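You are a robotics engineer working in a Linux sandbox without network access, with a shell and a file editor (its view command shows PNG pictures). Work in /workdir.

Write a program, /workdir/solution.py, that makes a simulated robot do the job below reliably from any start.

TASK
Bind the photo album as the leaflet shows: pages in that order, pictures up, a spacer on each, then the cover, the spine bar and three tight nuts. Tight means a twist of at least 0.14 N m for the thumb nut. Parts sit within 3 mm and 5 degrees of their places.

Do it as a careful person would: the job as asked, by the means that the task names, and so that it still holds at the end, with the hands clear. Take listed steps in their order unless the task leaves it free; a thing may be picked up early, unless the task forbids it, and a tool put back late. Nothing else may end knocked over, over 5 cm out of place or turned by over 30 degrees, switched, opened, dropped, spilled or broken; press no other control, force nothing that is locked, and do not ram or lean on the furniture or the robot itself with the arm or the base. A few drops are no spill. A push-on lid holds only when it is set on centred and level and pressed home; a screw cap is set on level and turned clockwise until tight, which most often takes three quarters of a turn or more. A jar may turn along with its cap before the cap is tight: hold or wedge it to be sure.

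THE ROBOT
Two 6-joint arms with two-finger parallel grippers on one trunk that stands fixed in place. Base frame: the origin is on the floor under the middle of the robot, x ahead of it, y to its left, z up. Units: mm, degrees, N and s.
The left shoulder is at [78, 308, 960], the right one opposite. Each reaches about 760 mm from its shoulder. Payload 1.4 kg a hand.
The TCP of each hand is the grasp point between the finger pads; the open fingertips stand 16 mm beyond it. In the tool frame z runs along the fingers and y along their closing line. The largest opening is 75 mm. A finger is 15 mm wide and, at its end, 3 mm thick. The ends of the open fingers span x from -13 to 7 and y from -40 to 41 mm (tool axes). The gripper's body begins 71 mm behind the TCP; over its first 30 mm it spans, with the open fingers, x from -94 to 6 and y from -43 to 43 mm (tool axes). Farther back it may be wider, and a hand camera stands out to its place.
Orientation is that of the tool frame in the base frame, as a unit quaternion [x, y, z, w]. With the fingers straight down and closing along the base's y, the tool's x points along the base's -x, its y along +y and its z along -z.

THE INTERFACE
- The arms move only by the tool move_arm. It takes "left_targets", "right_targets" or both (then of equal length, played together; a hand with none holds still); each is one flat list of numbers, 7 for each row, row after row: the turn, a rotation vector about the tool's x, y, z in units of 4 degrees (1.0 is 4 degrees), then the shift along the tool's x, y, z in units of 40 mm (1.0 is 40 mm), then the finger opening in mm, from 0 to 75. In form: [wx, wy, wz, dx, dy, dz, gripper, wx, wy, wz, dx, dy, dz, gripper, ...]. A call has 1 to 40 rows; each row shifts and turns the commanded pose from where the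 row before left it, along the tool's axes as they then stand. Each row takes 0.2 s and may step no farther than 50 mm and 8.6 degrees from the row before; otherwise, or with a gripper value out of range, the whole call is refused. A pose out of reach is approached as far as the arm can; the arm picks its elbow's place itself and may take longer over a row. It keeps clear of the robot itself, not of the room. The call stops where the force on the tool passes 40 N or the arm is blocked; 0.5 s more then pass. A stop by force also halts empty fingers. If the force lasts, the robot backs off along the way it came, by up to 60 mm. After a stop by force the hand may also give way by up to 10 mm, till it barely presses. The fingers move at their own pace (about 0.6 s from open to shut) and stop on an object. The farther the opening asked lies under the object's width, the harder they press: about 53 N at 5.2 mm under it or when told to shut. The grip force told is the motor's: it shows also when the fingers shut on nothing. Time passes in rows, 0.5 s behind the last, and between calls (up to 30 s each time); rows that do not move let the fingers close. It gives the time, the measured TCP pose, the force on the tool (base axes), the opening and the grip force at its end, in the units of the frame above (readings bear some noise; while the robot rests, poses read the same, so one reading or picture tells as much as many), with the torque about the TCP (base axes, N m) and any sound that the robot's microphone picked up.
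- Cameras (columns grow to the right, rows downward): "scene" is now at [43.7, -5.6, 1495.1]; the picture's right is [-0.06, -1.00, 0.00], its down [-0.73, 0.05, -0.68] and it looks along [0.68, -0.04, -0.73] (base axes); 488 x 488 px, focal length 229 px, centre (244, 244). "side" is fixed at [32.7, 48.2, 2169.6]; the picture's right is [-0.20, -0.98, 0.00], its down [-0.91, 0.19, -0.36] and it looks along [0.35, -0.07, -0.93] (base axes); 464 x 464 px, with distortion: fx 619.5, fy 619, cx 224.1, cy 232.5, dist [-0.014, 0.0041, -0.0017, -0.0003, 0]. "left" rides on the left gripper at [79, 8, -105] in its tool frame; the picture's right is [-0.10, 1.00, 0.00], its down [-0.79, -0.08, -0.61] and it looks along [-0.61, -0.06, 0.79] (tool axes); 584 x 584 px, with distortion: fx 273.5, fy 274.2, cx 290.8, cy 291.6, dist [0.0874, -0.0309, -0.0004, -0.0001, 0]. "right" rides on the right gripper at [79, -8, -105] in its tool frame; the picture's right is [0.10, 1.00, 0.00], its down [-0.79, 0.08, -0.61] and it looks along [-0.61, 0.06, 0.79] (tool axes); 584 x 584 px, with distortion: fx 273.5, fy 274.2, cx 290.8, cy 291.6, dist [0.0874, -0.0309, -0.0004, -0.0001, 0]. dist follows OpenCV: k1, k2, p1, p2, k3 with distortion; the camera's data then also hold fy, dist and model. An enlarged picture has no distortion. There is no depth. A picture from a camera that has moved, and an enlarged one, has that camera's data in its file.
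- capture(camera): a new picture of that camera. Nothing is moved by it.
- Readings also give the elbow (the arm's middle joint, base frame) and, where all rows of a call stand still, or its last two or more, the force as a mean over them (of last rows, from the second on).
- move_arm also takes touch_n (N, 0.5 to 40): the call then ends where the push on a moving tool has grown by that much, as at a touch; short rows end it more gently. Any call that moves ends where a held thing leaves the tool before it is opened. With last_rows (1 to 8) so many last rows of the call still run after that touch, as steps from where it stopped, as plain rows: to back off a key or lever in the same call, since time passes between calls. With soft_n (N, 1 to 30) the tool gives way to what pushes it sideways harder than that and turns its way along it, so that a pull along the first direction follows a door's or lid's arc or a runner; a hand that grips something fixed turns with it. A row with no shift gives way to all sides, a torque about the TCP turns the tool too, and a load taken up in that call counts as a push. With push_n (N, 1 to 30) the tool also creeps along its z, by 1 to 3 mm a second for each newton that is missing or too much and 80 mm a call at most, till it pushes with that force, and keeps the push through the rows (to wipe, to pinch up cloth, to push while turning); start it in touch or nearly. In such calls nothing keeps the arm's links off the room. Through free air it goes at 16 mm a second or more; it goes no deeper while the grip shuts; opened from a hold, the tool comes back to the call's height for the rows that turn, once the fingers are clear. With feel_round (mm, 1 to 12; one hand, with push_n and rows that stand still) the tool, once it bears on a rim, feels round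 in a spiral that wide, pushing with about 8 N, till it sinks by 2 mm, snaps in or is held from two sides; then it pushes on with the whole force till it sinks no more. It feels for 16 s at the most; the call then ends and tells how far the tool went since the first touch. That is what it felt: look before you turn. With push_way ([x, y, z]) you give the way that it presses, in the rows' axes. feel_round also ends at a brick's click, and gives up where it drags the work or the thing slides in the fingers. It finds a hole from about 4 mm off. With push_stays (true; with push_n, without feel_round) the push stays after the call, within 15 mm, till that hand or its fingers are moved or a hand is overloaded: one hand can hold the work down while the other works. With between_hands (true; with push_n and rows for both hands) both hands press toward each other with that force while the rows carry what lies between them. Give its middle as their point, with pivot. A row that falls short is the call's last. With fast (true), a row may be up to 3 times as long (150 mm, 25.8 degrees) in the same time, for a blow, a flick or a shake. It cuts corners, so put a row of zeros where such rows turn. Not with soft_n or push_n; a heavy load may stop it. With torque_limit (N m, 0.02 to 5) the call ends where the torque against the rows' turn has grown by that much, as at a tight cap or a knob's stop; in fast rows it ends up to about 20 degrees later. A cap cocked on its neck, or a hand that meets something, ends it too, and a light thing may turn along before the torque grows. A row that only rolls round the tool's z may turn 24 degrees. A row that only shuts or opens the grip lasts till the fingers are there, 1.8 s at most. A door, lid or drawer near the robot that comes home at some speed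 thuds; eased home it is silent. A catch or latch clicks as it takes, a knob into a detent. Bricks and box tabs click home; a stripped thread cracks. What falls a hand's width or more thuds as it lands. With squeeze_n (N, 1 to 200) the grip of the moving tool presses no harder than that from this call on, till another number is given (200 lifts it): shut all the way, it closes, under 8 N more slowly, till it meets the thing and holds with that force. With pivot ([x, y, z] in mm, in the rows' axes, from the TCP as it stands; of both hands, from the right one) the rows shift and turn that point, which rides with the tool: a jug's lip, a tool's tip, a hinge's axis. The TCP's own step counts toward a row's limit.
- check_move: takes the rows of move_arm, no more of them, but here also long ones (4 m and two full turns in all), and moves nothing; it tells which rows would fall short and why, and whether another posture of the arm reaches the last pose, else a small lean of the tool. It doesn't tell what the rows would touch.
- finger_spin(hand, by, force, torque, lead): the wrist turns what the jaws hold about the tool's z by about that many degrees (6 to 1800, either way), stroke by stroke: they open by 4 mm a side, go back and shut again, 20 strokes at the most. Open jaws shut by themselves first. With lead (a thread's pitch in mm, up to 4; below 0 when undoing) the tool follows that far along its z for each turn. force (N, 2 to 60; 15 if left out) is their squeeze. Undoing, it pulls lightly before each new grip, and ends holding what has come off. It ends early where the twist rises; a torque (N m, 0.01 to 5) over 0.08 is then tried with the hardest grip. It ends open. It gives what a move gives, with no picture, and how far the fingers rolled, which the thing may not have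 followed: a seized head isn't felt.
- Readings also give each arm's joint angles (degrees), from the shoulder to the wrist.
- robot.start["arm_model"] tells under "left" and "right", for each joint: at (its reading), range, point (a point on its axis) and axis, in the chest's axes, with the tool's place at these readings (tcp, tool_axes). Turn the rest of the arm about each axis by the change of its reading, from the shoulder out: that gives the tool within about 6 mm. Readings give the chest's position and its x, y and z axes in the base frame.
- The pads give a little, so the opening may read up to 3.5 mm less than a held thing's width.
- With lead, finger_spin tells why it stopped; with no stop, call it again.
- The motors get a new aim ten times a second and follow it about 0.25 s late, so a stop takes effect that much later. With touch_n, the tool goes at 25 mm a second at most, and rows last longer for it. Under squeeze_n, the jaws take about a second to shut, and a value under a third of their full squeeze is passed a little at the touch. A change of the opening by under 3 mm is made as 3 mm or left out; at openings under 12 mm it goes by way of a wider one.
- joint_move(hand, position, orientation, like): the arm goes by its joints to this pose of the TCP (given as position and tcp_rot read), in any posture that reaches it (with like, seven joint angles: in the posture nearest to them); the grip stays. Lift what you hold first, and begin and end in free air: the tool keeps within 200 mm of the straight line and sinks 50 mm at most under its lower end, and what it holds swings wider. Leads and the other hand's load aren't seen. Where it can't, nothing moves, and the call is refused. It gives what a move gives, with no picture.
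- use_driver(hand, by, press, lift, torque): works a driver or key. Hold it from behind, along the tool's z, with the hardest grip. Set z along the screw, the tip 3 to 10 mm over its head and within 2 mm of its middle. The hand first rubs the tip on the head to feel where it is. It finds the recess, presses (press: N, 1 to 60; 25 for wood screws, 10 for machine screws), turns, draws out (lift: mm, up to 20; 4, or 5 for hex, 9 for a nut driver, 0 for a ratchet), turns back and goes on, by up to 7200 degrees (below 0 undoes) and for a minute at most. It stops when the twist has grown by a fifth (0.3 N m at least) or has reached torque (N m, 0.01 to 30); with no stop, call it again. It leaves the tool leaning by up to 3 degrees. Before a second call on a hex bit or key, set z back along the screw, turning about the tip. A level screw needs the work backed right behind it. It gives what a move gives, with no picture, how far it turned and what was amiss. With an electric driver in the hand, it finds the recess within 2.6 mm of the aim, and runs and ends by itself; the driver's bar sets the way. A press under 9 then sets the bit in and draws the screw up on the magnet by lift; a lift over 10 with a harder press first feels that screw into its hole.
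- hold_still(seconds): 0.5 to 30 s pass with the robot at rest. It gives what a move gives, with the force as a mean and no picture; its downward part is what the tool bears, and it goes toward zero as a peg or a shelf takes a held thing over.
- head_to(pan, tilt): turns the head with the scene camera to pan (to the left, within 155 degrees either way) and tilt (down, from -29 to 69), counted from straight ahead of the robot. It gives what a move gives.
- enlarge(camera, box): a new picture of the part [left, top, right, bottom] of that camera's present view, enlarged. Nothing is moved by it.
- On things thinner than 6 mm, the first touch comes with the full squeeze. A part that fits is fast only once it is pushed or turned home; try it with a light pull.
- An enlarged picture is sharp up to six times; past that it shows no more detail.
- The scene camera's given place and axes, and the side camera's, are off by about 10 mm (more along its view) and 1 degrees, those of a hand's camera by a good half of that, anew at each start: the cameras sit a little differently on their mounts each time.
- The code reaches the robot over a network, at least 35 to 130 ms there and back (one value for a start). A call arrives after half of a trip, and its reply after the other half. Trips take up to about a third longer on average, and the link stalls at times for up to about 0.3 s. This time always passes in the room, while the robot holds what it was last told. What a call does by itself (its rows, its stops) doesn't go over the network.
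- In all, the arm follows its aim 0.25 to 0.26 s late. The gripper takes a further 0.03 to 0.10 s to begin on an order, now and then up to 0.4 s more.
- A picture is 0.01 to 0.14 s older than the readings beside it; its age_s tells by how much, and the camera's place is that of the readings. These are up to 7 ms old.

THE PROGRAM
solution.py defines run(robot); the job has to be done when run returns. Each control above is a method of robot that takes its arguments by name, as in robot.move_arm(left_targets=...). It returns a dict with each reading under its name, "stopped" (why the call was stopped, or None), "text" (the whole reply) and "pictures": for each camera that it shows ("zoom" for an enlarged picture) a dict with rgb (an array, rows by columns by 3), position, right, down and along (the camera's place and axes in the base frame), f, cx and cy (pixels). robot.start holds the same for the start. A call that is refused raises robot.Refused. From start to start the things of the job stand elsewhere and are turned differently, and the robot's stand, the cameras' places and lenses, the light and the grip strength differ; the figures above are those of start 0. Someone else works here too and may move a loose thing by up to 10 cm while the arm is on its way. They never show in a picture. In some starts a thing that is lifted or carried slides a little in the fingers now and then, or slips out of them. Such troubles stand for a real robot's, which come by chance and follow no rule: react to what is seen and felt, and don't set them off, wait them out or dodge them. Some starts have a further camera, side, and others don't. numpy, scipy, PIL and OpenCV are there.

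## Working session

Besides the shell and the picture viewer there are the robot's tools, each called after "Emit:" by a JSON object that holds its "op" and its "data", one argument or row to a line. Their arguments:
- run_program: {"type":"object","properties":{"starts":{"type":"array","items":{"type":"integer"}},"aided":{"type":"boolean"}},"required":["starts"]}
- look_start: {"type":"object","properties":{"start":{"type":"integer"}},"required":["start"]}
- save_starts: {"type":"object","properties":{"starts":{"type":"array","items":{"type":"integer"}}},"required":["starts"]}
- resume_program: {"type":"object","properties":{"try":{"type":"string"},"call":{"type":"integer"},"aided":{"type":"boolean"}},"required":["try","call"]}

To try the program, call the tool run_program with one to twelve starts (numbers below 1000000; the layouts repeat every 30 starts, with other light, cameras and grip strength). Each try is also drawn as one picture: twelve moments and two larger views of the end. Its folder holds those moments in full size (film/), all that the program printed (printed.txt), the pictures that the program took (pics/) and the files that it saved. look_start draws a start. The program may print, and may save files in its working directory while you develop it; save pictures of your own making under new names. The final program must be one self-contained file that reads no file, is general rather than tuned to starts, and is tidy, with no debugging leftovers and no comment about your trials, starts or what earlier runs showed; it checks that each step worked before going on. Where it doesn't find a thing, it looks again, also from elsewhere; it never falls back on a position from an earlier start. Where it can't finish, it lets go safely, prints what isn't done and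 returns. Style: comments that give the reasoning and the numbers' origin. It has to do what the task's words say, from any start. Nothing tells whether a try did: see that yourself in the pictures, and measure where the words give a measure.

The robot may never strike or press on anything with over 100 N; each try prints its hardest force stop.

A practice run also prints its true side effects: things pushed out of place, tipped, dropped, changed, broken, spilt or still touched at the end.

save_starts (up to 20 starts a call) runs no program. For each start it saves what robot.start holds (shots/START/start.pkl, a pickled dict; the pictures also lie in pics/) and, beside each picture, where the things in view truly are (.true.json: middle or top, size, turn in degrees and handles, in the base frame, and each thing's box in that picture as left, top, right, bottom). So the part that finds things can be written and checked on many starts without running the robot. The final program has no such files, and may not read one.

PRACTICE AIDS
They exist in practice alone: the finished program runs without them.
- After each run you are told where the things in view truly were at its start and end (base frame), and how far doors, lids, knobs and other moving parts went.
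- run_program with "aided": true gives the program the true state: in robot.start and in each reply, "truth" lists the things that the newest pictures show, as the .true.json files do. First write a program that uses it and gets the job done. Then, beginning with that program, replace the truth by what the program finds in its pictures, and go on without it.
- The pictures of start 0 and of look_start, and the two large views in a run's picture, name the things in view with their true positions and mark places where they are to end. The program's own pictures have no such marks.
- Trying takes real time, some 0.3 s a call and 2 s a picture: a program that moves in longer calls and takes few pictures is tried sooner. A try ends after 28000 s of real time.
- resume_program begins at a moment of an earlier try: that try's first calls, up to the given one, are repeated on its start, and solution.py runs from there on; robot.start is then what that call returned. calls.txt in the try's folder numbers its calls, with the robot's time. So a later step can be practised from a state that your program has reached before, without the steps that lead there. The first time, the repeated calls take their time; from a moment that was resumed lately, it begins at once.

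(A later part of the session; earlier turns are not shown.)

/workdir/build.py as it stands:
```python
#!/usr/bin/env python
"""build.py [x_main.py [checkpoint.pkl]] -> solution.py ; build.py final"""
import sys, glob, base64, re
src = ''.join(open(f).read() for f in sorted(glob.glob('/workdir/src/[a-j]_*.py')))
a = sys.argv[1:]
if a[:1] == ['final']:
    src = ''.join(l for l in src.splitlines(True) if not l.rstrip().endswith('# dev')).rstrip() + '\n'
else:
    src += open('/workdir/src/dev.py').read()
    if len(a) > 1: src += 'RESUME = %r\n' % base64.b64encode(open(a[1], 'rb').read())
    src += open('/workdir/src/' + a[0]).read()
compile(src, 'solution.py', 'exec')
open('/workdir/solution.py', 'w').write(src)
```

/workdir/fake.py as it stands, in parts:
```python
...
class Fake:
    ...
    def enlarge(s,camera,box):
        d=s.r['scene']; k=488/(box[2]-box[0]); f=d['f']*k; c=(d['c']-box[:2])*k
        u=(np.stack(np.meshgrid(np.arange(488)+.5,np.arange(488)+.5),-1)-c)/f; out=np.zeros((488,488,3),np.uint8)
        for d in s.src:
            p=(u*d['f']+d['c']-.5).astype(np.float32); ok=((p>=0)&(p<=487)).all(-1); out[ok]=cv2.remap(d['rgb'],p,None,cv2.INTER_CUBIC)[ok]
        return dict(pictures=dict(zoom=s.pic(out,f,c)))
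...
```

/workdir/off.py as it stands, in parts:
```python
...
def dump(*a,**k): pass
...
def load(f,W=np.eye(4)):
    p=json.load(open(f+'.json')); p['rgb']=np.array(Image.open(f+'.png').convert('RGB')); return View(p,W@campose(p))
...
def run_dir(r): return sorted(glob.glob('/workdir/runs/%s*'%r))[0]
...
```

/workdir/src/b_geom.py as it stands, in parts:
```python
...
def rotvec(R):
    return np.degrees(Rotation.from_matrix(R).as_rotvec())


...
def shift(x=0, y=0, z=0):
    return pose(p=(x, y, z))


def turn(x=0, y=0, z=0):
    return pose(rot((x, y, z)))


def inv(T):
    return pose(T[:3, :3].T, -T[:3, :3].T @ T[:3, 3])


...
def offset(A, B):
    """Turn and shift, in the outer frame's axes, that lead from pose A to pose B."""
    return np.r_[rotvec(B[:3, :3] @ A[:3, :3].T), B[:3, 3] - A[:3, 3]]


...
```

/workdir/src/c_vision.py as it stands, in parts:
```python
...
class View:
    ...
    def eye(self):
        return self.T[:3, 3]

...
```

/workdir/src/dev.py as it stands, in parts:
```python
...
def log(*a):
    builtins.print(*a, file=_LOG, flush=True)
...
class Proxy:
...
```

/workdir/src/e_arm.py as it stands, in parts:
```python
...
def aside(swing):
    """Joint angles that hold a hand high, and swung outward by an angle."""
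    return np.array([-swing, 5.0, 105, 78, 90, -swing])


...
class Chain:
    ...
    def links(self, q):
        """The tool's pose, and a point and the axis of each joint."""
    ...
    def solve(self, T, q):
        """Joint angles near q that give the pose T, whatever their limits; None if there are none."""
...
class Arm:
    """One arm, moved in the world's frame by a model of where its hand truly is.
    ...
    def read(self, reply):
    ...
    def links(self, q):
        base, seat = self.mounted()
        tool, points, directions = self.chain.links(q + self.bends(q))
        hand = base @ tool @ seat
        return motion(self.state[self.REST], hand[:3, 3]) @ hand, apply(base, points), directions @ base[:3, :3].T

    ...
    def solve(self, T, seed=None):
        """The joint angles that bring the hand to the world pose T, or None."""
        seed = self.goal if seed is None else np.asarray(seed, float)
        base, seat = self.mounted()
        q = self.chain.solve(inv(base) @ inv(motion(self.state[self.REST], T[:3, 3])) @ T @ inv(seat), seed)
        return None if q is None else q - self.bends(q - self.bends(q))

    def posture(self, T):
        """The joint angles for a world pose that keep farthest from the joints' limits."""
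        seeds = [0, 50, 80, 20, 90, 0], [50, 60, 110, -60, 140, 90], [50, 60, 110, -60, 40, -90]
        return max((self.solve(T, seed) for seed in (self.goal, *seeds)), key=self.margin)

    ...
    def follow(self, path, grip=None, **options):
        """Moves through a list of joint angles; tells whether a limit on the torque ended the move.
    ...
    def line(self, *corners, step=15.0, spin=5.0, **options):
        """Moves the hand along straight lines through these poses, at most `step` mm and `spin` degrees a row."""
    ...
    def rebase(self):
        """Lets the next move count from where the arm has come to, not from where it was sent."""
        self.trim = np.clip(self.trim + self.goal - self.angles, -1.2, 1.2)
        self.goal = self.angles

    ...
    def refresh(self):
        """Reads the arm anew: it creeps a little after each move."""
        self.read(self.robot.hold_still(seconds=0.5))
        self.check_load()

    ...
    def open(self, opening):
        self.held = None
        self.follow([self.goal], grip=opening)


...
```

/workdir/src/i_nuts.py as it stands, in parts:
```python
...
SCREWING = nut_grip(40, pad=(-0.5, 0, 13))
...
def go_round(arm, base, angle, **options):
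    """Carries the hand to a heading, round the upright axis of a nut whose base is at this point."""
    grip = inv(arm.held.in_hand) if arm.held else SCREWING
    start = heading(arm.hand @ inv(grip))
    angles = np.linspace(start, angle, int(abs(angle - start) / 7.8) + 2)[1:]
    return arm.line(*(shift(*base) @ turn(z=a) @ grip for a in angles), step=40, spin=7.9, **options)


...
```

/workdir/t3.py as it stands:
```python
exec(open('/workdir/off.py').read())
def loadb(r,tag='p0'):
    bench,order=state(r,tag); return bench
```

```bash
cd /workdir; cat > src/x7.py <<'E'
def run(robot):
    robot = Proxy(robot)
    rec = []
    try:
        arm = Arm(robot, 'right'); ch = arm.chain
        def note(tag):
            rec.append((tag, arm.reply['clock'], ch.solve(arm.aim, arm.q), arm.q.copy(), arm.aim.copy(), arm.reading.copy(), arm.force.copy()))
        def raw(qs):
            rows = []
            for q in qs:
                T = ch.links(q)[0]; D = inv(arm.aim) @ T; arm.aim = T
                rows += [float(v) for v in (*rotvec(D[:3, :3]) / 4, *D[:3, 3] / 40, 30)]
            arm.read(robot.move_arm(right_targets=rows))
        def settle(tag, n=2):
            note(tag)
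            for k in range(n): arm.refresh(); note(tag + ' rest')
        arm.grip = 30
        base = np.array([600, -98, 950.0])
        H = lambda a, dz=0: shift(*base + (0, 0, dz)) @ turn(z=a) @ SCREWING
        q = arm.posture(H(30)); log(q, arm.posture(H(80)), arm.posture(H(-25)))
        arm.follow([aside(20), q]); settle('arrive')
        for k in range(4):
            go_round(arm, base, -25); settle('fwd', 0)
            go_round(arm, base, 80); settle('back', 3)
        for k in range(6):
            go_round(arm, base, -25); settle('fwd', 0)
            go_round(arm, base, 80); settle('back', 0)
            for i in range(3):
                arm.rebase(); arm.line(H(80)); settle('home', 1)
        q0 = ch.solve(arm.aim, arm.q)
        for j in (1, 2, 3):
            for d in list(np.arange(0, 1.01, .1)) + list(np.arange(.9, -1.01, -.1)) + list(np.arange(-.9, .01, .1)):
                raw([q0 + np.eye(6)[j] * d]); settle('loop%d' % j, 0)
        for j in (1, 2):
            for d in (1, -1, 2, -2, .5, -.5, 0):
                raw([q0 + np.eye(6)[j] * d]); settle('step%d' % j, 2)
    except Exception:
        log(traceback.format_exc())
    pickle.dump(rec, open('rec.pkl', 'wb'))
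E
python build.py x7.py
```

```text
(no output)
```

Emit:
{"op": "run_program", "data": {
  "starts": [77],
  "aided": true
}}

```text
start 77: the program ran to its end; ended at 7 s after 3 calls; force stops 0; side effects: none; picture: runs/035_start77/film.png
truly, at the start (base frame, mm): purple album page middle [520.0, -245.0, 824.0], turned 90.0 degrees; spacer strip middle [530.0, 173.0, 756.0], turned -90.0 degrees; blue album page middle [520.0, -347.0, 824.0], turned 90.0 degrees; spacer strip middle [530.0, 217.0, 756.0], turned -90.0 degrees; green album page middle [520.0, -177.0, 824.0], turned 90.0 degrees; spacer strip middle [530.0, 261.0, 756.0], turned -90.0 degrees; yellow album page middle [520.0, -313.0, 824.0], turned 90.0 degrees; spacer strip middle [530.0, 305.0, 756.0], turned -90.0 degrees; orange album page middle [520.0, -381.0, 824.0], turned 90.0 degrees; spacer strip middle [530.0, 349.0, 756.0], turned -90.0 degrees; red album page middle [520.0, -211.0, 824.0], turned 90.0 degrees; spacer strip middle [530.0, 393.0, 756.0], turned -90.0 degrees; album front cover middle [520.0, -280.0, 818.0], turned 90.0 degrees; spine bar middle [530.0, 437.0, 758.0], turned -90.0 degrees; thumb nut middle [356.0, 139.0, 747.0], turned -63.0 degrees; thumb nut middle [401.0, 293.0, 747.0], turned 179.0 degrees
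truly, at the end (base frame, mm): purple album page middle [520.0, -245.0, 824.0], turned 90.0 degrees; spacer strip middle [530.0, 173.0, 756.0], turned -90.0 degrees; blue album page middle [520.0, -347.0, 824.0], turned 90.0 degrees; spacer strip middle [530.0, 217.0, 756.0], turned -90.0 degrees; green album page middle [520.0, -177.0, 824.0], turned 90.0 degrees; spacer strip middle [530.0, 261.0, 756.0], turned -90.0 degrees; yellow album page middle [520.0, -313.0, 824.0], turned 90.0 degrees; spacer strip middle [530.0, 305.0, 756.0], turned -90.0 degrees; orange album page middle [520.0, -381.0, 824.0], turned 90.0 degrees; spacer strip middle [530.0, 349.0, 756.0], turned -90.0 degrees; red album page middle [520.0, -211.0, 824.0], turned 90.0 degrees; spacer strip middle [530.0, 393.0, 756.0], turned -90.0 degrees; album front cover middle [520.0, -280.0, 818.0], turned 90.0 degrees; spine bar middle [530.0, 437.0, 758.0], turned -90.0 degrees; thumb nut middle [356.0, 139.0, 747.0], turned -63.0 degrees; thumb nut middle [401.0, 293.0, 747.0], turned 179.0 degrees
```

```bash
cd /workdir; cat runs/035*/log.txt | cut -c1-250
```

```text
[18.91 41.98 54.92 40.68 82.88 -8.52] None None
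Traceback (most recent call last):
  File "solution.py", line 1945, in run
    go_round(arm, base, -25); settle('fwd', 0)
    ~~~~~~~~^^^^^^^^^^^^^^^^
  File "solution.py", line 1701, in go_round
    return arm.line(*(shift(*base) @ turn(z=a) @ grip for a in angles), step=40, spin=7.9, **options)
           ~~~~~~~~^^^^^^^^^^^^^^^^^^^^^^^^^^^^^^^^^^^^^^^^^^^^^^^^^^^^^^^^^^^^^^^^^^^^^^^^^^^^^^^^^^
  File "solution.py", line 793, in line
    raise Trouble(f'the {self.side} arm cannot reach far enough')
<run_path>.Trouble: the right arm cannot reach far enough
```

```bash
cd /workdir; cat > t.py <<'E'
exec(open('/workdir/t3.py').read())
b=loadb('034_start77','p14'); arm=b.right
for a in range(80,-26,-15): print(a, arm.posture(shift(0,-58,45)@turn(z=a)@SCREWING).round())
arm.base=np.eye(4); arm.state=arm.MEAN.copy()
for x in (560,570,580):
  for a in range(80,-26,-15):
    q=arm.posture(shift(x,-98,950)@turn(z=a)@SCREWING); print(x,a,None if q is None else q.round())
E
python t.py
```

```text
80 [ 19.  61.  45.  47.  55. -56.]
65 [ 21.  53.  63.  29.  63. -38.]
50 [ 23.  48.  72.  18.  72. -23.]
35 [25. 46. 77. 13. 83. -9.]
20 [27. 45. 77. 12. 94.  4.]
5 [ 30.  47.  74.  17. 105.  18.]
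-10 [ 32.  51.  65.  26. 115.  33.]
-25 [ 33.  59.  50.  42. 123.  49.]
560 80 [ 14.  57.  24.  77.  54. -60.]
560 65 [ 15.  42.  53.  53.  61. -42.]
560 50 [ 17.  35.  65.  41.  70. -26.]
560 35 [ 20.  32.  71.  35.  80. -12.]
560 20 [22. 31. 73. 33. 92.  2.]
560 5 [ 25.  32.  70.  36. 103.  16.]
560 -10 [ 27.  37.  63.  44. 113.  30.]
560 -25 [ 29.  44.  49.  58. 121.  47.]
570 80 None
570 65 [ 15.  45.  47.  56.  60. -42.]
570 50 [ 17.  38.  61.  43.  69. -27.]
570 35 [ 19.  34.  68.  36.  80. -12.]
570 20 [22. 33. 69. 34. 91.  1.]
570 5 [ 24.  35.  67.  37. 102.  15.]
570 -10 [ 27.  39.  59.  45. 113.  30.]
570 -25 [ 28.  48.  43.  60. 121.  46.]
580 80 None
580 65 [ 15.  50.  40.  60.  60. -43.]
580 50 [ 17.  41.  56.  45.  69. -27.]
580 35 [ 19.  37.  63.  38.  80. -12.]
580 20 [21. 36. 65. 36. 91.  1.]
580 5 [ 24.  37.  63.  39. 102.  15.]
580 -10 [ 26.  42.  54.  47. 112.  29.]
580 -25 [ 28.  52.  35.  63. 121.  45.]
```

```bash
cd /workdir; sed -i 's/np.array(\[600, -98, 950.0\])/np.array([570, -98, 950.0])/; s/, -25)/, -20)/g; s/base, 80)/base, 65)/g; s/H(80)/H(65)/g' src/x7.py; python build.py x7.py
```

```text
(no output)
```

Emit:
{"op": "run_program", "data": {
  "starts": [77],
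  "aided": true
}}

```text
start 77: the program ran to its end; ended at 247 s after 236 calls; force stops 0; side effects: none; picture: runs/036_start77/film.png
truly, at the start (base frame, mm): purple album page middle [520.0, -245.0, 824.0], turned 90.0 degrees; spacer strip middle [530.0, 173.0, 756.0], turned -90.0 degrees; blue album page middle [520.0, -347.0, 824.0], turned 90.0 degrees; spacer strip middle [530.0, 217.0, 756.0], turned -90.0 degrees; green album page middle [520.0, -177.0, 824.0], turned 90.0 degrees; spacer strip middle [530.0, 261.0, 756.0], turned -90.0 degrees; yellow album page middle [520.0, -313.0, 824.0], turned 90.0 degrees; spacer strip middle [530.0, 305.0, 756.0], turned -90.0 degrees; orange album page middle [520.0, -381.0, 824.0], turned 90.0 degrees; spacer strip middle [530.0, 349.0, 756.0], turned -90.0 degrees; red album page middle [520.0, -211.0, 824.0], turned 90.0 degrees; spacer strip middle [530.0, 393.0, 756.0], turned -90.0 degrees; album front cover middle [520.0, -280.0, 818.0], turned 90.0 degrees; spine bar middle [530.0, 437.0, 758.0], turned -90.0 degrees; thumb nut middle [356.0, 139.0, 747.0], turned -63.0 degrees; thumb nut middle [401.0, 293.0, 747.0], turned 179.0 degrees
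truly, at the end (base frame, mm): purple album page middle [520.0, -245.0, 824.0], turned 90.0 degrees; spacer strip middle [530.0, 173.0, 756.0], turned -90.0 degrees; blue album page middle [520.0, -347.0, 824.0], turned 90.0 degrees; spacer strip middle [530.0, 217.0, 756.0], turned -90.0 degrees; green album page middle [520.0, -177.0, 824.0], turned 90.0 degrees; spacer strip middle [530.0, 261.0, 756.0], turned -90.0 degrees; yellow album page middle [520.0, -313.0, 824.0], turned 90.0 degrees; spacer strip middle [530.0, 305.0, 756.0], turned -90.0 degrees; orange album page middle [520.0, -381.0, 824.0], turned 90.0 degrees; spacer strip middle [530.0, 349.0, 756.0], turned -90.0 degrees; red album page middle [520.0, -211.0, 824.0], turned 90.0 degrees; spacer strip middle [530.0, 393.0, 756.0], turned -90.0 degrees; album front cover middle [520.0, -280.0, 818.0], turned 90.0 degrees; spine bar middle [530.0, 437.0, 758.0], turned -90.0 degrees; thumb nut middle [356.0, 139.0, 747.0], turned -63.0 degrees; thumb nut middle [401.0, 293.0, 747.0], turned 179.0 degrees
```

```bash
cd /workdir; cat runs/036*/log.txt | cut -c1-200; cat > t.py <<'E'
exec(open('/workdir/t3.py').read())
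rec=pickle.load(open(run_dir('036')+'/rec.pkl','rb'))
H=shift(570,-98,950)@turn(z=65)@SCREWING
for tag,t,qa,q,aim,rd,F in rec:
    if not tag.startswith('loop'): print('%-11s'%tag,round(t,1),'q-aim',(q-qa),'q',q[1:4],'rd',rd[:3,3]-H[:3,3])
E
python t.py | cut -c1-150
```

```text
[20.1  33.69 68.61 35.16 83.64 -7.6 ] [ 15.01  45.31  47.31  56.2   60.39 -42.37] [ 28.46  47.68  42.82  60.15 121.23  45.97]
arrive      4.6 q-aim [-0.36 -0.38  0.59  0.17  0.15  0.06] q [33.56 68.91 35.02] rd [3.99 5.72 9.56]
arrive rest 5.7 q-aim [-0.35 -0.43  0.59  0.16  0.15  0.06] q [33.51 68.91 35.01] rd [4.09 5.82 9.96]
arrive rest 6.7 q-aim [-0.35 -0.44  0.59  0.16  0.15  0.06] q [33.5  68.91 35.01] rd [ 4.09  5.82 10.06]
fwd         8.7 q-aim [-0.21 -0.71  1.51 -1.39 -0.25 -0.39] q [43.63 50.78 53.07] rd [ 3.49 15.22  7.16]
back        11.5 q-aim [ 0.28 -0.43  1.22 -0.93  0.46  0.69] q [45.14 48.2  55.58] rd [7.89 2.22 5.16]
back rest   12.5 q-aim [ 0.28 -0.37  1.2  -0.92  0.51  0.73] q [45.19 48.19 55.6 ] rd [7.89 2.12 4.76]
back rest   13.6 q-aim [ 0.29 -0.38  1.2  -0.92  0.5   0.7 ] q [45.18 48.18 55.59] rd [7.89 2.12 4.86]
back rest   14.7 q-aim [ 0.26 -0.39  1.2  -0.92  0.49  0.69] q [45.18 48.18 55.59] rd [7.99 2.02 4.96]
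fwd         17.6 q-aim [-0.35 -0.99  1.68 -1.38 -0.5  -0.49] q [43.35 50.96 53.08] rd [ 3.09 14.22  8.46]
back        20.8 q-aim [ 0.03  0.08  0.4  -0.41  0.23  0.3 ] q [45.63 47.4  56.09] rd [9.29 0.62 4.76]
back rest   21.9 q-aim [ 0.04  0.14  0.39 -0.41  0.23  0.33] q [45.7  47.39 56.09] rd [9.19 0.82 4.26]
back rest   22.9 q-aim [ 0.03  0.14  0.39 -0.41  0.23  0.33] q [45.69 47.39 56.09] rd [9.19 0.72 4.26]
back rest   24.0 q-aim [ 0.03  0.14  0.39 -0.41  0.23  0.33] q [45.69 47.39 56.09] rd [9.19 0.72 4.26]
fwd         27.0 q-aim [-0.32 -0.57  0.91 -0.95 -0.33 -0.49] q [43.77 50.19 53.51] rd [ 3.79 14.42  8.66]
back        29.7 q-aim [ 0.05 -0.54  1.41 -1.03  0.24  0.21] q [45.03 48.39 55.48] rd [8.59 0.62 5.46]
back rest   30.8 q-aim [ 0.08 -0.49  1.08 -0.85  0.31  0.2 ] q [45.08 48.07 55.67] rd [8.79 0.62 6.56]
back rest   31.9 q-aim [ 0.08 -0.48  1.08 -0.86  0.31  0.2 ] q [45.09 48.06 55.66] rd [8.89 0.62 6.56]
back rest   32.9 q-aim [ 0.06 -0.46  1.01 -0.83  0.3   0.21] q [45.11 48.   55.69] rd [8.89 0.62 6.66]
fwd         35.7 q-aim [-0.2  -0.68  1.2  -1.05 -0.22 -0.29] q [43.66 50.48 53.4 ] rd [ 3.09 15.12  8.26]
back        38.5 q-aim [ 0.25 -0.3   1.2  -1.02  0.32  0.62] q [45.27 48.18 55.49] rd [8.19 2.42 4.46]
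back rest   39.5 q-aim [ 0.25 -0.34  1.15 -1.    0.33  0.7 ] q [45.23 48.13 55.52] rd [8.19 2.42 4.96]
back rest   40.6 q-aim [ 0.25 -0.34  1.13 -1.01  0.33  0.7 ] q [45.22 48.11 55.51] rd [8.29 2.52 5.16]
back rest   41.6 q-aim [ 0.24 -0.32  1.07 -0.94  0.33  0.7 ] q [45.25 48.05 55.57] rd [8.29 2.42 5.26]
fwd         44.6 q-aim [-0.3  -0.08  0.09 -0.34 -0.43 -0.52] q [44.26 49.38 54.1 ] rd [ 3.99 14.92  7.96]
back        47.6 q-aim [ 0.2  -0.59  1.5  -1.31  0.42  0.24] q [44.97 48.48 55.21] rd [8.89 1.62 5.76]
home        48.4 q-aim [ 0.27 -0.51  0.94 -1.17  0.62  0.3 ] q [45.38 46.78 56.3 ] rd [ 9.89  1.92 10.36]
home rest   49.4 q-aim [ 0.27 -0.51  0.93 -1.19  0.61  0.3 ] q [45.38 46.77 56.29] rd [ 9.99  1.92 10.46]
home        50.2 q-aim [ 0.23  0.23 -0.68  0.07  0.53  0.07] q [45.91 46.27 57.27] rd [8.19 1.12 7.16]
home rest   51.2 q-aim [ 0.21  0.28 -0.7   0.08  0.43  0.05] q [45.96 46.25 57.28] rd [8.19 1.12 6.96]
home        52.0 q-aim [ 0.06  1.01 -1.18  0.74 -0.01 -0.07] q [45.71 46.79 56.48] rd [9.19 1.82 7.16]
home rest   53.1 q-aim [ 0.07  1.   -1.18  0.74 -0.01 -0.1 ] q [45.7  46.78 56.48] rd [9.19 1.82 7.26]
fwd         55.9 q-aim [-0.34 -0.57  1.12 -1.4  -0.32 -0.2 ] q [43.75 50.42 53.05] rd [ 4.79 14.82  8.26]
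back        58.6 q-aim [ 0.12 -0.58  1.68 -1.45  0.3   0.49] q [44.99 48.66 55.07] rd [8.89 1.32 4.86]
home        59.4 q-aim [ 0.11 -0.28  0.58 -1.    0.41  0.45] q [45.58 46.47 56.57] rd [9.99 1.62 9.96]
home rest   60.5 q-aim [ 0.18 -0.2   0.37 -0.72  0.41  0.44] q [45.66 46.24 56.86] rd [ 9.49  2.02 10.16]
home        61.2 q-aim [ 0.01  0.88 -1.61  0.42 -0.02  0.13] q [45.92 45.88 56.76] rd [10.89  2.42 10.46]
home rest   62.3 q-aim [ 0.08  0.98 -0.88  0.16  0.01  0.17] q [46.01 46.61 56.51] rd [9.49 2.62 5.66]
home        63.0 q-aim [ 0.02  1.5  -1.45  0.56 -0.07 -0.12] q [45.86 46.69 56.61] rd [8.79 2.42 5.86]
home rest   64.1 q-aim [ 0.03  1.47 -1.42  0.55 -0.09 -0.14] q [45.83 46.72 56.6 ] rd [8.79 2.52 5.96]
fwd         66.9 q-aim [-0.14 -0.71  1.39 -1.17 -0.21 -0.22] q [43.61 50.69 53.29] rd [ 2.79 15.52  7.56]
back        69.7 q-aim [ 0.19 -0.07  0.9  -1.02  0.22  0.53] q [45.5  47.88 55.49] rd [9.39 2.32 4.16]
home        70.4 q-aim [ 0.21  0.47 -0.21 -0.03  0.23  0.41] q [45.4  46.19 57.19] rd [ 8.29  1.62 12.36]
home rest   71.5 q-aim [ 0.2   0.47 -0.21 -0.03  0.23  0.41] q [45.4  46.19 57.19] rd [ 8.29  1.52 12.36]
home        72.3 q-aim [ 0.18  0.78 -1.68  0.91  0.26  0.08] q [45.6  46.38 56.57] rd [10.39  1.52 10.36]
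home rest   73.3 q-aim [ 0.18  0.78 -1.69  0.91  0.26  0.08] q [45.6  46.37 56.57] rd [10.39  1.52 10.46]
home        74.1 q-aim [ 0.07  0.92 -0.47  0.16  0.28  0.11] q [45.48 48.27 55.48] rd [8.79 1.02 2.06]
home rest   75.1 q-aim [ 0.11  1.01 -0.47  0.16  0.28  0.11] q [45.57 48.26 55.48] rd [8.69 1.42 1.26]
fwd         77.9 q-aim [-0.21 -0.16  0.57 -1.12 -0.21 -0.62] q [44.16 49.88 53.31] rd [ 5.09 15.72  7.36]
back        80.9 q-aim [ 0.15 -0.36  1.43 -1.49  0.2   0.42] q [45.2  48.42 55.02] rd [9.49 2.02 4.46]
home        81.7 q-aim [ 0.11  0.32 -0.51 -0.27  0.13  0.37] q [46.   45.39 57.39] rd [10.09  1.62 11.36]
home rest   82.7 q-aim [ 0.1   0.3  -0.51 -0.28  0.12  0.39] q [45.98 45.38 57.38] rd [10.09  1.62 11.56]
home        83.5 q-aim [-0.03  1.17 -0.79  0.4  -0.13  0.33] q [45.72 47.55 56.3 ] rd [7.79 1.22 2.96]
home rest   84.5 q-aim [-0.03  1.19 -0.78  0.39 -0.12  0.32] q [45.75 47.56 56.29] rd [7.79 1.22 2.66]
home        85.5 q-aim [-0.13  0.7   0.18 -0.   -0.06  0.16] q [44.84 47.63 55.82] rd [ 9.29  1.32 10.96]
home rest   86.6 q-aim [-0.04  0.63 -0.05 -0.02 -0.08  0.15] q [44.77 47.39 55.81] rd [ 9.59  2.32 13.16]
fwd         89.3 q-aim [-0.29 -0.6   1.49 -1.68 -0.23 -0.49] q [43.71 50.78 52.77] rd [ 4.69 14.92  6.96]
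back        92.1 q-aim [ 0.22 -0.35  1.24 -1.19  0.41  0.43] q [45.21 48.22 55.33] rd [8.99 2.02 4.86]
home        92.9 q-aim [ 0.28 -0.17  0.28 -0.47  0.53  0.17] q [45.49 46.38 56.89] rd [ 9.09  1.62 10.86]
home rest   94.0 q-aim [ 0.28 -0.19  0.27 -0.47  0.53  0.17] q [45.47 46.37 56.89] rd [ 9.09  1.62 11.16]
home        94.7 q-aim [ 0.27  0.45 -0.7   0.46  0.16 -0.26] q [45.61 46.87 56.57] rd [8.49 2.42 7.76]
home rest   95.8 q-aim [ 0.09  0.44 -0.7   0.45  0.14 -0.27] q [45.59 46.87 56.57] rd [9.09 0.82 7.96]
home        96.6 q-aim [-0.14  0.72 -0.2  -0.13  0.13 -0.1 ] q [45.47 47.79 55.62] rd [9.09 2.72 4.46]
home rest   97.7 q-aim [-0.12  0.81 -0.14 -0.08  0.14 -0.12] q [45.57 47.85 55.67] rd [8.79 2.92 3.16]
fwd         100.7 q-aim [-0.12  0.15 -0.14 -0.48 -0.15 -0.11] q [44.48 49.16 53.96] rd [ 4.89 16.72  7.76]
back        103.5 q-aim [ 0.22 -0.08  0.9  -1.02  0.4   0.62] q [45.49 47.88 55.49] rd [9.39 2.22 4.16]
home        104.2 q-aim [ 0.21  0.41  0.39 -0.72  0.12  0.4 ] q [45.4  46.79 56.5 ] rd [ 8.99  2.22 10.26]
home rest   105.3 q-aim [ 0.21  0.4   0.3  -0.6   0.12  0.4 ] q [45.38 46.7  56.62] rd [ 8.79  2.12 10.76]
home        106.0 q-aim [ 0.23  0.55 -0.91  0.32  0.03  0.06] q [45.4  46.66 56.55] rd [ 9.69  1.32 10.36]
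home rest   107.1 q-aim [ 0.24  0.56 -0.9   0.34  0.04  0.06] q [45.41 46.67 56.57] rd [ 9.59  1.32 10.26]
home        107.9 q-aim [ 0.15  0.72 -1.28  0.42  0.34  0.13] q [45.49 46.89 56.3 ] rd [9.39 2.12 8.96]
home rest   108.9 q-aim [ 0.15  0.71 -1.28  0.42  0.34  0.13] q [45.48 46.89 56.3 ] rd [9.39 2.12 9.06]
step1       206.3 q-aim [ 0.24 -0.21  0.91 -1.09  0.14  0.21] q [45.56 49.08 54.79] rd [ 7.99  3.12 -2.14]
step1 rest  207.4 q-aim [ 0.04 -0.28  0.99 -1.11  0.13  0.2 ] q [45.49 49.16 54.77] rd [ 8.59  1.42 -1.94]
step1 rest  208.4 q-aim [ 0.04 -0.29  0.99 -1.11  0.13  0.2 ] q [45.48 49.16 54.77] rd [ 8.59  1.42 -1.84]
step1       209.2 q-aim [ 0.05  1.31 -0.5  -0.1   0.15  0.23] q [45.08 47.67 55.78] rd [9.09 1.62 9.06]
step1 rest  210.3 q-aim [ 0.03  1.24 -1.11  0.07  0.15  0.24] q [45.01 47.06 55.95] rd [10.29  1.72 13.06]
step1 rest  211.4 q-aim [ 0.03  1.24 -1.11  0.07  0.15  0.24] q [45.01 47.06 55.95] rd [10.29  1.72 13.06]
step1       212.1 q-aim [ 0.04 -0.32 -0.6  -0.08  0.16  0.23] q [46.45 47.57 55.8 ] rd [ 9.59  1.62 -2.94]
step1 rest  213.2 q-aim [ 0.04 -0.28 -0.58 -0.08  0.13  0.23] q [46.49 47.59 55.8 ] rd [ 9.49  1.62 -3.44]
step1 rest  214.2 q-aim [ 0.04 -0.27 -0.57 -0.09  0.14  0.23] q [46.5  47.6  55.79] rd [ 9.49  1.62 -3.64]
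step1       215.0 q-aim [ 0.1   1.21 -0.47  0.04  0.26  0.23] q [43.98 47.7  55.92] rd [ 7.89  1.42 18.76]
step1 rest  216.1 q-aim [ 0.03  1.18 -0.42 -0.01  0.24  0.14] q [43.95 47.75 55.87] rd [ 8.29  0.92 18.86]
step1 rest  217.1 q-aim [ 0.03  1.18 -0.42 -0.01  0.24  0.14] q [43.95 47.75 55.87] rd [ 8.29  0.92 18.86]
step1       217.9 q-aim [ 0.06 -0.04 -0.26 -0.47  0.02  0.21] q [45.23 47.91 55.41] rd [9.59 2.12 6.96]
step1 rest  219.0 q-aim [ 0.01 -0.03 -0.29 -0.42  0.06  0.22] q [45.24 47.88 55.46] rd [9.79 1.62 6.86]
step1 rest  220.0 q-aim [ 0.01 -0.03 -0.29 -0.42  0.06  0.22] q [45.24 47.88 55.46] rd [9.79 1.62 6.86]
step1       220.8 q-aim [-0.06  1.21 -1.19  0.12  0.02  0.13] q [45.48 46.98 56.  ] rd [10.59  1.22  9.26]
step1 rest  221.9 q-aim [-0.02  1.19 -1.2   0.12  0.05  0.19] q [45.46 46.97 55.99] rd [10.49  1.42  9.46]
step1 rest  222.9 q-aim [-0.02  1.19 -1.2   0.12  0.05  0.19] q [45.46 46.97 55.99] rd [10.49  1.42  9.46]
step1       223.8 q-aim [ 0.02  0.56 -0.1  -0.3   0.05  0.14] q [45.32 48.09 55.58] rd [8.79 1.42 4.76]
step1 rest  224.8 q-aim [-0.01  0.5  -0.11 -0.29  0.05  0.14] q [45.27 48.07 55.58] rd [8.79 1.12 5.36]
step1 rest  225.9 q-aim [-0.01  0.5  -0.11 -0.29  0.05  0.14] q [45.27 48.07 55.58] rd [8.79 1.12 5.36]
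step2       226.7 q-aim [-0.07  0.32  0.7  -0.8  -0.04  0.2 ] q [45.08 49.87 55.08] rd [ 5.39 -0.08 -2.74]
step2 rest  227.7 q-aim [-0.03  0.31  0.69 -0.81  0.03  0.21] q [45.08 49.86 55.07] rd [ 5.39  0.22 -2.64]
step2 rest  228.8 q-aim [-0.03  0.3   0.69 -0.81  0.03  0.21] q [45.07 49.86 55.07] rd [ 5.39  0.22 -2.54]
step2       229.7 q-aim [ 0.13  0.71 -1.38  0.22  0.04  0.11] q [45.48 45.79 56.1 ] rd [12.79  3.62 16.16]
step2 rest  230.7 q-aim [-0.04  0.75 -0.88  0.08  0.06  0.12] q [45.53 46.29 55.97] rd [12.69  1.92 12.96]
step2 rest  231.8 q-aim [-0.04  0.74 -0.87  0.1   0.06  0.12] q [45.52 46.29 55.98] rd [12.59  1.82 12.96]
step2       232.7 q-aim [ 0.03  0.5   0.11 -0.18  0.03  0.04] q [45.27 50.28 55.7 ] rd [ 1.69 -0.28 -7.74]
step2 rest  233.8 q-aim [-0.04  0.44 -0.58  0.19  0.03  0.11] q [45.22 49.58 56.08] rd [ 2.69 -0.68 -3.84]
step2 rest  234.9 q-aim [-0.04  0.44 -0.58  0.19  0.03  0.11] q [45.22 49.58 56.08] rd [ 2.69 -0.68 -3.84]
step2       235.6 q-aim [ 0.07  0.69 -1.17  0.21 -0.04  0.13] q [45.46 44.99 56.1 ] rd [14.99  3.92 21.26]
step2 rest  236.7 q-aim [-0.09  0.84 -1.48  0.4  -0.05  0.03] q [45.61 44.69 56.28] rd [15.99  2.42 21.36]
step2 rest  237.7 q-aim [-0.09  0.87 -1.54  0.43 -0.04  0.03] q [45.64 44.62 56.31] rd [15.99  2.42 21.36]
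step2       238.5 q-aim [-0.19  1.2  -1.42  0.39 -0.05 -0.07] q [45.97 47.25 56.27] rd [ 9.59 -0.28  2.76]
step2 rest  239.6 q-aim [-0.07  1.21 -1.4   0.4  -0.03 -0.  ] q [45.98 47.27 56.28] rd [8.99 0.72 2.56]
step2 rest  240.6 q-aim [-0.07  1.21 -1.4   0.4  -0.03 -0.  ] q [45.98 47.27 56.28] rd [8.99 0.72 2.56]
step2       241.6 q-aim [-0.1   1.   -2.3   0.89  0.17  0.02] q [45.77 45.36 56.77] rd [12.79  0.82 14.76]
step2 rest  242.6 q-aim [-0.    1.07 -2.27  0.9   0.17  0.01] q [45.84 45.4  56.78] rd [12.39  1.72 13.86]
step2 rest  243.7 q-aim [-0.    1.05 -2.2   0.87  0.17  0.01] q [45.82 45.47 56.75] rd [12.39  1.72 13.76]
step2       244.5 q-aim [-0.09  1.09 -0.89  0.22  0.16  0.03] q [45.86 47.28 56.1 ] rd [9.79 0.22 3.76]
step2 rest  245.5 q-aim [ 0.02  1.03 -0.97  0.31  0.16  0.01] q [45.8  47.2  56.19] rd [9.29 1.22 4.56]
step2 rest  246.6 q-aim [ 0.02  1.02 -0.98  0.31  0.15  0.02] q [45.79 47.19 56.19] rd [9.29 1.22 4.66]
```

```bash
cd /workdir; cat > t.py <<'E'
exec(open('/workdir/t3.py').read())
rec=pickle.load(open(run_dir('036')+'/rec.pkl','rb'))
H=shift(570,-98,950)@turn(z=65)@SCREWING
for tag,t,qa,q,aim,rd,F in rec:
    if tag in('loop1','loop2'): print('%-6s'%tag,'qa',qa[1:4],'q',q[1:4],'aim',aim[:3,3]-H[:3,3],'err',offset(aim,rd)[3:], F)
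E
python t.py | cut -c1-150
```

```text
loop1  qa [44.78 48.16 55.89] q [45.48 46.89 56.3 ] aim [7.27 0.94 8.91] err [2.13 1.18 0.15] [-2.3 -0.2 -0.8]
loop1  qa [44.87 48.16 55.89] q [45.5  46.95 56.24] aim [7.3  0.95 7.99] err [2.2  1.47 0.57] [ 2.3 -0.6  1.2]
loop1  qa [44.97 48.17 55.88] q [45.56 47.86 55.78] aim [7.33 0.95 7.07] err [ 1.27  0.87 -3.71] [10.2  1.4  2.6]
loop1  qa [45.07 48.18 55.88] q [45.59 48.   55.72] aim [7.35 0.96 6.15] err [ 1.24  0.26 -3.79] [2.  0.3 1.5]
loop1  qa [45.17 48.17 55.88] q [45.57 47.98 55.59] aim [7.38 0.97 5.23] err [ 1.61  0.85 -2.37] [3.  1.  1.2]
loop1  qa [45.27 48.17 55.88] q [45.58 48.68 55.2 ] aim [7.41 0.98 4.31] err [ 1.29  0.05 -4.95] [10.1  3.2  2.6]
loop1  qa [45.36 48.18 55.87] q [45.56 48.38 55.4 ] aim [7.43 0.98 3.39] err [ 0.66  1.64 -2.23] [6.4 0.9 1.8]
loop1  qa [45.46 48.18 55.87] q [45.61 48.3  55.3 ] aim [7.45 0.99 2.48] err [ 1.94  0.13 -1.21] [10.8  2.5  4. ]
loop1  qa [45.56 48.19 55.86] q [45.66 48.66 55.19] aim [7.47 0.99 1.56] err [ 1.22  0.13 -2.59] [2.4 0.7 0.8]
loop1  qa [45.66 48.19 55.86] q [45.69 48.67 55.17] aim [7.49 1.   0.64] err [ 1.3   0.02 -2.07] [-13.1  -2.1  -4.9]
loop1  qa [45.77 48.18 55.87] q [45.86 48.17 55.39] aim [ 7.51  1.   -0.28] err [ 1.39  1.72 -0.06] [10.8  2.1  2.1]
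loop1  qa [45.67 48.16 55.89] q [46.05 47.52 55.8 ] aim [7.49 1.   0.64] err [2.3  0.62 0.43] [-9.3 -1.6 -3.1]
loop1  qa [45.57 48.16 55.89] q [45.98 47.38 55.89] aim [7.47 0.99 1.56] err [2.22 1.03 0.81] [10.5  2.9  3.2]
loop1  qa [45.47 48.16 55.89] q [46.02 47.4  55.9 ] aim [7.45 0.99 2.48] err [ 2.24  0.93 -0.61] [ 0.  -0.1  0.6]
loop1  qa [45.38 48.16 55.89] q [46.06 47.14 56.16] aim [7.43 0.98 3.39] err [ 2.16  0.84 -0.73] [10.9  2.9  3.1]
loop1  qa [45.27 48.16 55.89] q [46.1  47.28 56.19] aim [7.41 0.98 4.31] err [ 1.59  0.85 -2.85] [-6.6 -0.7 -2.5]
loop1  qa [45.17 48.17 55.88] q [46.06 46.58 56.51] aim [7.38 0.97 5.23] err [2.41 0.65 0.23] [6.1 1.4 2.4]
loop1  qa [45.07 48.17 55.88] q [46.1  46.59 56.48] aim [7.35 0.96 6.15] err [ 2.44  1.16 -1.19] [ 0.5 -0.1 -0.3]
loop1  qa [44.97 48.17 55.88] q [46.06 46.65 56.58] aim [7.33 0.95 7.07] err [ 2.27  0.37 -2.11] [-4.9 -0.6 -1.3]
loop1  qa [44.87 48.17 55.88] q [46.07 46.58 56.6 ] aim [7.3  0.95 7.99] err [ 2.4   0.37 -2.73] [ 1.8  0.7 -0.5]
loop1  qa [44.77 48.17 55.88] q [45.91 47.1  56.2 ] aim [7.27 0.94 8.91] err [ 2.13  0.98 -4.75] [4.8 1.4 1.6]
loop1  qa [44.67 48.17 55.88] q [45.9  47.19 56.19] aim [7.23 0.93 9.83] err [ 2.36 -0.11 -6.06] [-9.5 -1.2 -3.5]
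loop1  qa [44.57 48.17 55.88] q [45.86 47.18 56.19] aim [ 7.2   0.92 10.75] err [ 1.99  0.8  -6.58] [ 0.  -0.4 -1.9]
loop1  qa [44.47 48.17 55.88] q [45.81 46.89 56.39] aim [ 7.17  0.91 11.66] err [ 2.13  1.01 -5.6 ] [-4.2 -0.7 -2.7]
loop1  qa [44.37 48.17 55.88] q [45.64 46.66 56.39] aim [ 7.13  0.9  12.58] err [ 2.17  2.62 -3.62] [14.   3.   3.4]
loop1  qa [44.27 48.17 55.88] q [45.57 47.07 56.29] aim [ 7.09  0.89 13.5 ] err [ 1.7   1.63 -6.14] [-1.2 -0.5 -1.5]
loop1  qa [44.17 48.17 55.88] q [45.51 46.7  56.6 ] aim [ 7.05  0.88 14.42] err [ 1.84  1.04 -4.86] [-4.1 -1.9 -2.8]
loop1  qa [44.07 48.17 55.88] q [45.58 46.57 56.67] aim [ 7.01  0.87 15.34] err [ 1.59  2.25 -5.77] [-8.3 -2.1 -3.4]
loop1  qa [43.97 48.17 55.88] q [45.5  46.32 56.83] aim [ 6.96  0.86 16.26] err [ 1.93  1.56 -4.69] [-7.8 -2.3 -3.5]
loop1  qa [43.87 48.17 55.88] q [45.41 46.06 56.95] aim [ 6.92  0.85 17.17] err [ 3.07 -0.13 -3.41] [11.4  1.7  2.7]
loop1  qa [43.77 48.17 55.88] q [45.32 46.38 56.77] aim [ 6.87  0.83 18.09] err [ 2.32  1.19 -5.23] [4.6 0.8 1.1]
loop1  qa [43.87 48.17 55.88] q [44.97 47.08 56.6 ] aim [ 6.92  0.85 17.17] err [ 0.87  0.37 -4.91] [6.1 1.  1.5]
loop1  qa [43.97 48.17 55.88] q [44.99 47.12 56.53] aim [ 6.96  0.86 16.26] err [ 0.83  0.56 -4.29] [2.3 0.3 0.4]
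loop1  qa [44.07 48.17 55.88] q [44.98 47.67 55.98] aim [ 7.01  0.87 15.34] err [ 1.39  0.75 -5.67] [4.6 1.5 1.7]
loop1  qa [44.17 48.17 55.88] q [44.71 48.31 55.71] aim [ 7.05  0.88 14.42] err [ 0.54  0.04 -5.66] [5.2 1.6 2.1]
loop1  qa [44.27 48.17 55.88] q [44.59 48.57 55.37] aim [ 7.09  0.89 13.5 ] err [ 0.4   1.53 -4.74] [-12.6  -3.1  -4.8]
loop1  qa [44.37 48.17 55.88] q [44.57 47.89 55.61] aim [ 7.13  0.9  12.58] err [1.67 0.92 0.18] [-0.6  0.2  0.2]
loop1  qa [44.46 48.19 55.86] q [44.69 48.58 55.29] aim [ 7.17  0.91 11.66] err [ 1.33 -0.49 -3.6 ] [-7.1 -0.2 -2.6]
loop1  qa [44.57 48.17 55.88] q [44.73 48.   55.59] aim [ 7.2   0.92 10.75] err [ 1.59  0.6  -0.18] [-4.3 -1.1 -1. ]
loop1  qa [44.67 48.17 55.88] q [44.73 48.   55.59] aim [7.23 0.93 9.83] err [1.56 0.59 0.74] [-3.9 -0.5 -2. ]
loop1  qa [44.77 48.16 55.89] q [44.93 47.7  55.89] aim [7.27 0.94 8.91] err [ 1.73 -0.52  1.15] [ 0.8  0.9 -0.5]
loop2  qa [44.77 48.16 55.89] q [44.96 47.67 55.9 ] aim [7.27 0.94 8.91] err [1.43 0.28 1.15] [-3.9 -0.2 -0.9]
loop2  qa [44.77 48.26 55.89] q [44.99 47.57 55.97] aim [6.98 0.86 8.31] err [1.81 0.46 1.85] [1.5 0.2 1.3]
loop2  qa [44.77 48.38 55.87] q [45.12 48.41 55.6 ] aim [6.7  0.79 7.72] err [ 0.9   0.53 -3.16] [3.4 0.2 1.2]
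loop2  qa [44.77 48.48 55.87] q [45.11 48.48 55.58] aim [6.41 0.71 7.13] err [ 1.18  0.41 -2.86] [ 1.   0.3 -0.9]
loop2  qa [44.77 48.56 55.89] q [45.18 47.86 55.98] aim [6.12 0.64 6.54] err [ 2.17 -0.32  0.23] [ 0.   0.4 -0.1]
loop2  qa [44.77 48.66 55.89] q [45.22 47.9  55.9 ] aim [5.83 0.56 5.94] err [2.26 0.76 0.32] [ 2.  -0.2  1.3]
loop2  qa [44.77 48.76 55.89] q [45.22 47.9  55.9 ] aim [5.54 0.48 5.35] err [2.45 1.04 0.81] [1.2 0.  0.9]
loop2  qa [44.78 48.86 55.89] q [45.38 47.88 56.09] aim [5.25 0.41 4.76] err [ 2.34  0.41 -0.1 ] [-4.5 -0.6 -2.4]
loop2  qa [44.78 48.96 55.89] q [45.37 47.87 56.09] aim [4.96 0.33 4.17] err [2.64 0.39 0.59] [-4.6 -0.6 -1.9]
loop2  qa [44.77 49.06 55.89] q [45.38 48.17 55.98] aim [4.66 0.25 3.58] err [ 2.23  0.97 -0.52] [7.2 2.8 2.3]
loop2  qa [44.77 49.16 55.89] q [45.44 48.16 55.99] aim [4.37 0.18 2.99] err [ 2.62  0.85 -0.33] [2.8 1.3 0.9]
loop2  qa [44.77 49.06 55.89] q [45.44 48.16 55.99] aim [4.66 0.25 3.58] err [ 2.33  0.77 -0.92] [1.8 0.3 1.2]
loop2  qa [44.78 48.96 55.89] q [45.4  48.07 55.97] aim [4.96 0.33 4.17] err [ 2.64  0.29 -0.71] [1.9 1.8 0.7]
loop2  qa [44.77 48.86 55.89] q [45.43 48.   55.99] aim [5.25 0.41 4.76] err [ 2.24  0.81 -1.2 ] [-2.1 -0.7 -0.9]
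loop2  qa [44.77 48.76 55.89] q [45.43 48.   55.99] aim [5.54 0.48 5.35] err [ 1.95  0.74 -1.79] [-1.8 -0.6 -0.9]
loop2  qa [44.78 48.66 55.89] q [45.39 47.88 56.19] aim [5.83 0.56 5.94] err [ 1.26  0.56 -1.58] [-4.6 -0.7 -2.3]
loop2  qa [44.77 48.57 55.88] q [45.59 46.89 56.59] aim [6.12 0.64 6.54] err [1.57 2.58 1.13] [8.2 1.7 2.3]
loop2  qa [44.77 48.46 55.89] q [45.67 47.28 56.21] aim [6.41 0.71 7.13] err [ 2.28  1.11 -1.86] [ 0.4 -0.7  0.2]
loop2  qa [44.77 48.36 55.89] q [45.63 47.34 56.19] aim [6.7  0.79 7.72] err [ 1.9   1.03 -2.36] [0.8 0.2 0.1]
loop2  qa [44.77 48.27 55.88] q [45.66 46.68 56.4 ] aim [6.98 0.86 8.31] err [2.61 1.16 0.25] [11.4  3.   3.9]
loop2  qa [44.77 48.16 55.89] q [45.72 46.87 56.35] aim [7.27 0.94 8.91] err [ 1.93  1.88 -1.95] [-11.1  -1.9  -3.5]
loop2  qa [44.78 48.06 55.89] q [45.69 46.89 56.31] aim [7.55 1.01 9.5 ] err [ 2.04  0.71 -2.24] [-3.8 -0.4 -1.1]
loop2  qa [44.77 47.97 55.88] q [45.67 46.47 56.48] aim [ 7.83  1.09 10.1 ] err [ 1.96  1.53 -0.43] [9.7 2.2 3.1]
loop2  qa [44.77 47.87 55.88] q [45.7 46.5 56.5] aim [ 8.12  1.16 10.69] err [ 1.78  0.76 -1.53] [0.6 0.5 0.9]
loop2  qa [44.77 47.77 55.88] q [45.69 47.1  55.91] aim [ 8.4   1.24 11.29] err [ 1.9   0.98 -4.63] [4.7 1.1 1.5]
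loop2  qa [44.77 47.67 55.88] q [45.71 47.1  55.9 ] aim [ 8.68  1.31 11.89] err [ 1.62  0.91 -5.42] [3.8 0.3 0.8]
loop2  qa [44.77 47.57 55.88] q [45.62 46.88 55.98] aim [ 8.96  1.38 12.48] err [ 1.74  1.04 -4.02] [-3.9 -1.1 -2.5]
loop2  qa [44.77 47.47 55.88] q [45.6  46.88 55.97] aim [ 9.23  1.46 13.08] err [ 1.46  0.96 -4.42] [-2.6 -0.6 -1.3]
loop2  qa [44.77 47.37 55.88] q [45.62 46.8  55.99] aim [ 9.51  1.53 13.68] err [ 1.28  0.99 -4.81] [-0.3 -0.2 -1.1]
loop2  qa [44.77 47.26 55.89] q [45.54 46.57 56.11] aim [ 9.79  1.6  14.28] err [ 1.11  1.02 -3.41] [-2.5 -0.6 -1.1]
loop2  qa [44.78 47.15 55.9 ] q [45.49 45.99 56.4 ] aim [10.06  1.68 14.87] err [ 1.73  0.14 -0.61] [-4.1 -0.8 -2.2]
loop2  qa [44.77 47.27 55.88] q [45.55 45.93 56.41] aim [ 9.79  1.6  14.28] err [ 2.31 -0.08 -0.21] [-5.8 -1.5 -1. ]
loop2  qa [44.77 47.37 55.88] q [45.58 45.9  56.41] aim [ 9.51  1.53 13.68] err [2.38 0.69 0.29] [1.8 0.  1.9]
loop2  qa [44.77 47.47 55.88] q [45.59 45.9  56.41] aim [ 9.23  1.46 13.08] err [2.66 0.76 0.78] [2.1 0.3 0.7]
loop2  qa [44.77 47.57 55.88] q [45.57 47.05 55.86] aim [ 8.96  1.38 12.48] err [ 2.04  0.24 -4.32] [-1.3 -0.1 -0.6]
loop2  qa [44.78 47.66 55.89] q [45.41 46.72 56.13] aim [ 8.68  1.31 11.89] err [ 2.22 -0.19 -0.72] [-12.4  -2.   -4.3]
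loop2  qa [44.78 47.76 55.89] q [45.39 46.71 56.13] aim [ 8.4   1.24 11.29] err [1.8  1.68 0.17] [11.7  1.9  3.9]
loop2  qa [44.78 47.86 55.89] q [45.47 46.81 56.13] aim [ 8.12  1.16 10.69] err [ 2.08  0.86 -0.63] [1.4 0.1 0.1]
loop2  qa [44.78 47.96 55.89] q [45.46 46.89 56.11] aim [ 7.83  1.09 10.1 ] err [ 2.26  0.83 -0.33] [2.8 0.9 1.1]
loop2  qa [44.77 48.07 55.88] q [45.56 47.47 55.79] aim [7.55 1.01 9.5 ] err [ 2.04  1.21 -3.64] [-7.3 -1.8 -1.8]
loop2  qa [44.77 48.18 55.88] q [45.57 47.69 55.71] aim [7.27 0.94 8.91] err [ 1.73  1.58 -4.35] [-8.  -1.8 -3.3]
```

```bash
cd /workdir; python - <<'E'
s=open('src/x7.py').read()
a=s.index("        for k in range(4):\n            go_round"); b=s.index("    except Exception")
s=s[:a]+'''        go_round(arm, base, 65); settle('back', 1)
        q0 = ch.solve(arm.aim, arm.q); A0 = arm.aim.copy()
        for k in range(10):
            arm.read(robot.move_arm(right_targets=[0, 0, 0, 0, 0, 0, 30])); note('zero')
        for k in range(8):
            arm.read(robot.move_arm(right_targets=[0, 0, 0, 0, 0, 0, 30 * (k % 2)])); note('grip')
        for k in range(2):
            raw([q0 + np.eye(6)[1] * .3 * (1 - k)]); note('small')
            for i in range(10):
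                r = robot.enlarge(camera='scene', box=[0, 0, 80, 80])
                if 'right_position' not in r: log(r['text']); break
                arm.read(r); note('series')
        def cart(Ts, **kw):
            rows = []
            for T in Ts:
                D = inv(arm.aim) @ T; arm.aim = T
                rows += [float(v) for v in (*rotvec(D[:3, :3]) / 4, *D[:3, 3] / 40, 30)]
            arm.read(robot.move_arm(right_targets=rows, **kw))
        for name, zs, kw in (('down1', [15, 15, 0], {}), ('down6', [15, 15, 12, 9, 6, 4, 2, 0], {}), ('down6s', [15, 15, 12, 9, 6, 4, 2, 0, 0, 0, 0], {}), ('up6', [-15, -15, -12, -9, -6, -4, -2, 0], {}), ('touch', [15, 15, 7, 0], dict(touch_n=40))):
            for k in range(7):
                cart([shift(z=z) @ A0 for z in zs], **kw); note(name)
'''+s[b:]
open('src/x7.py','w').write(s)
E
python build.py x7.py
```

```text
(no output)
```

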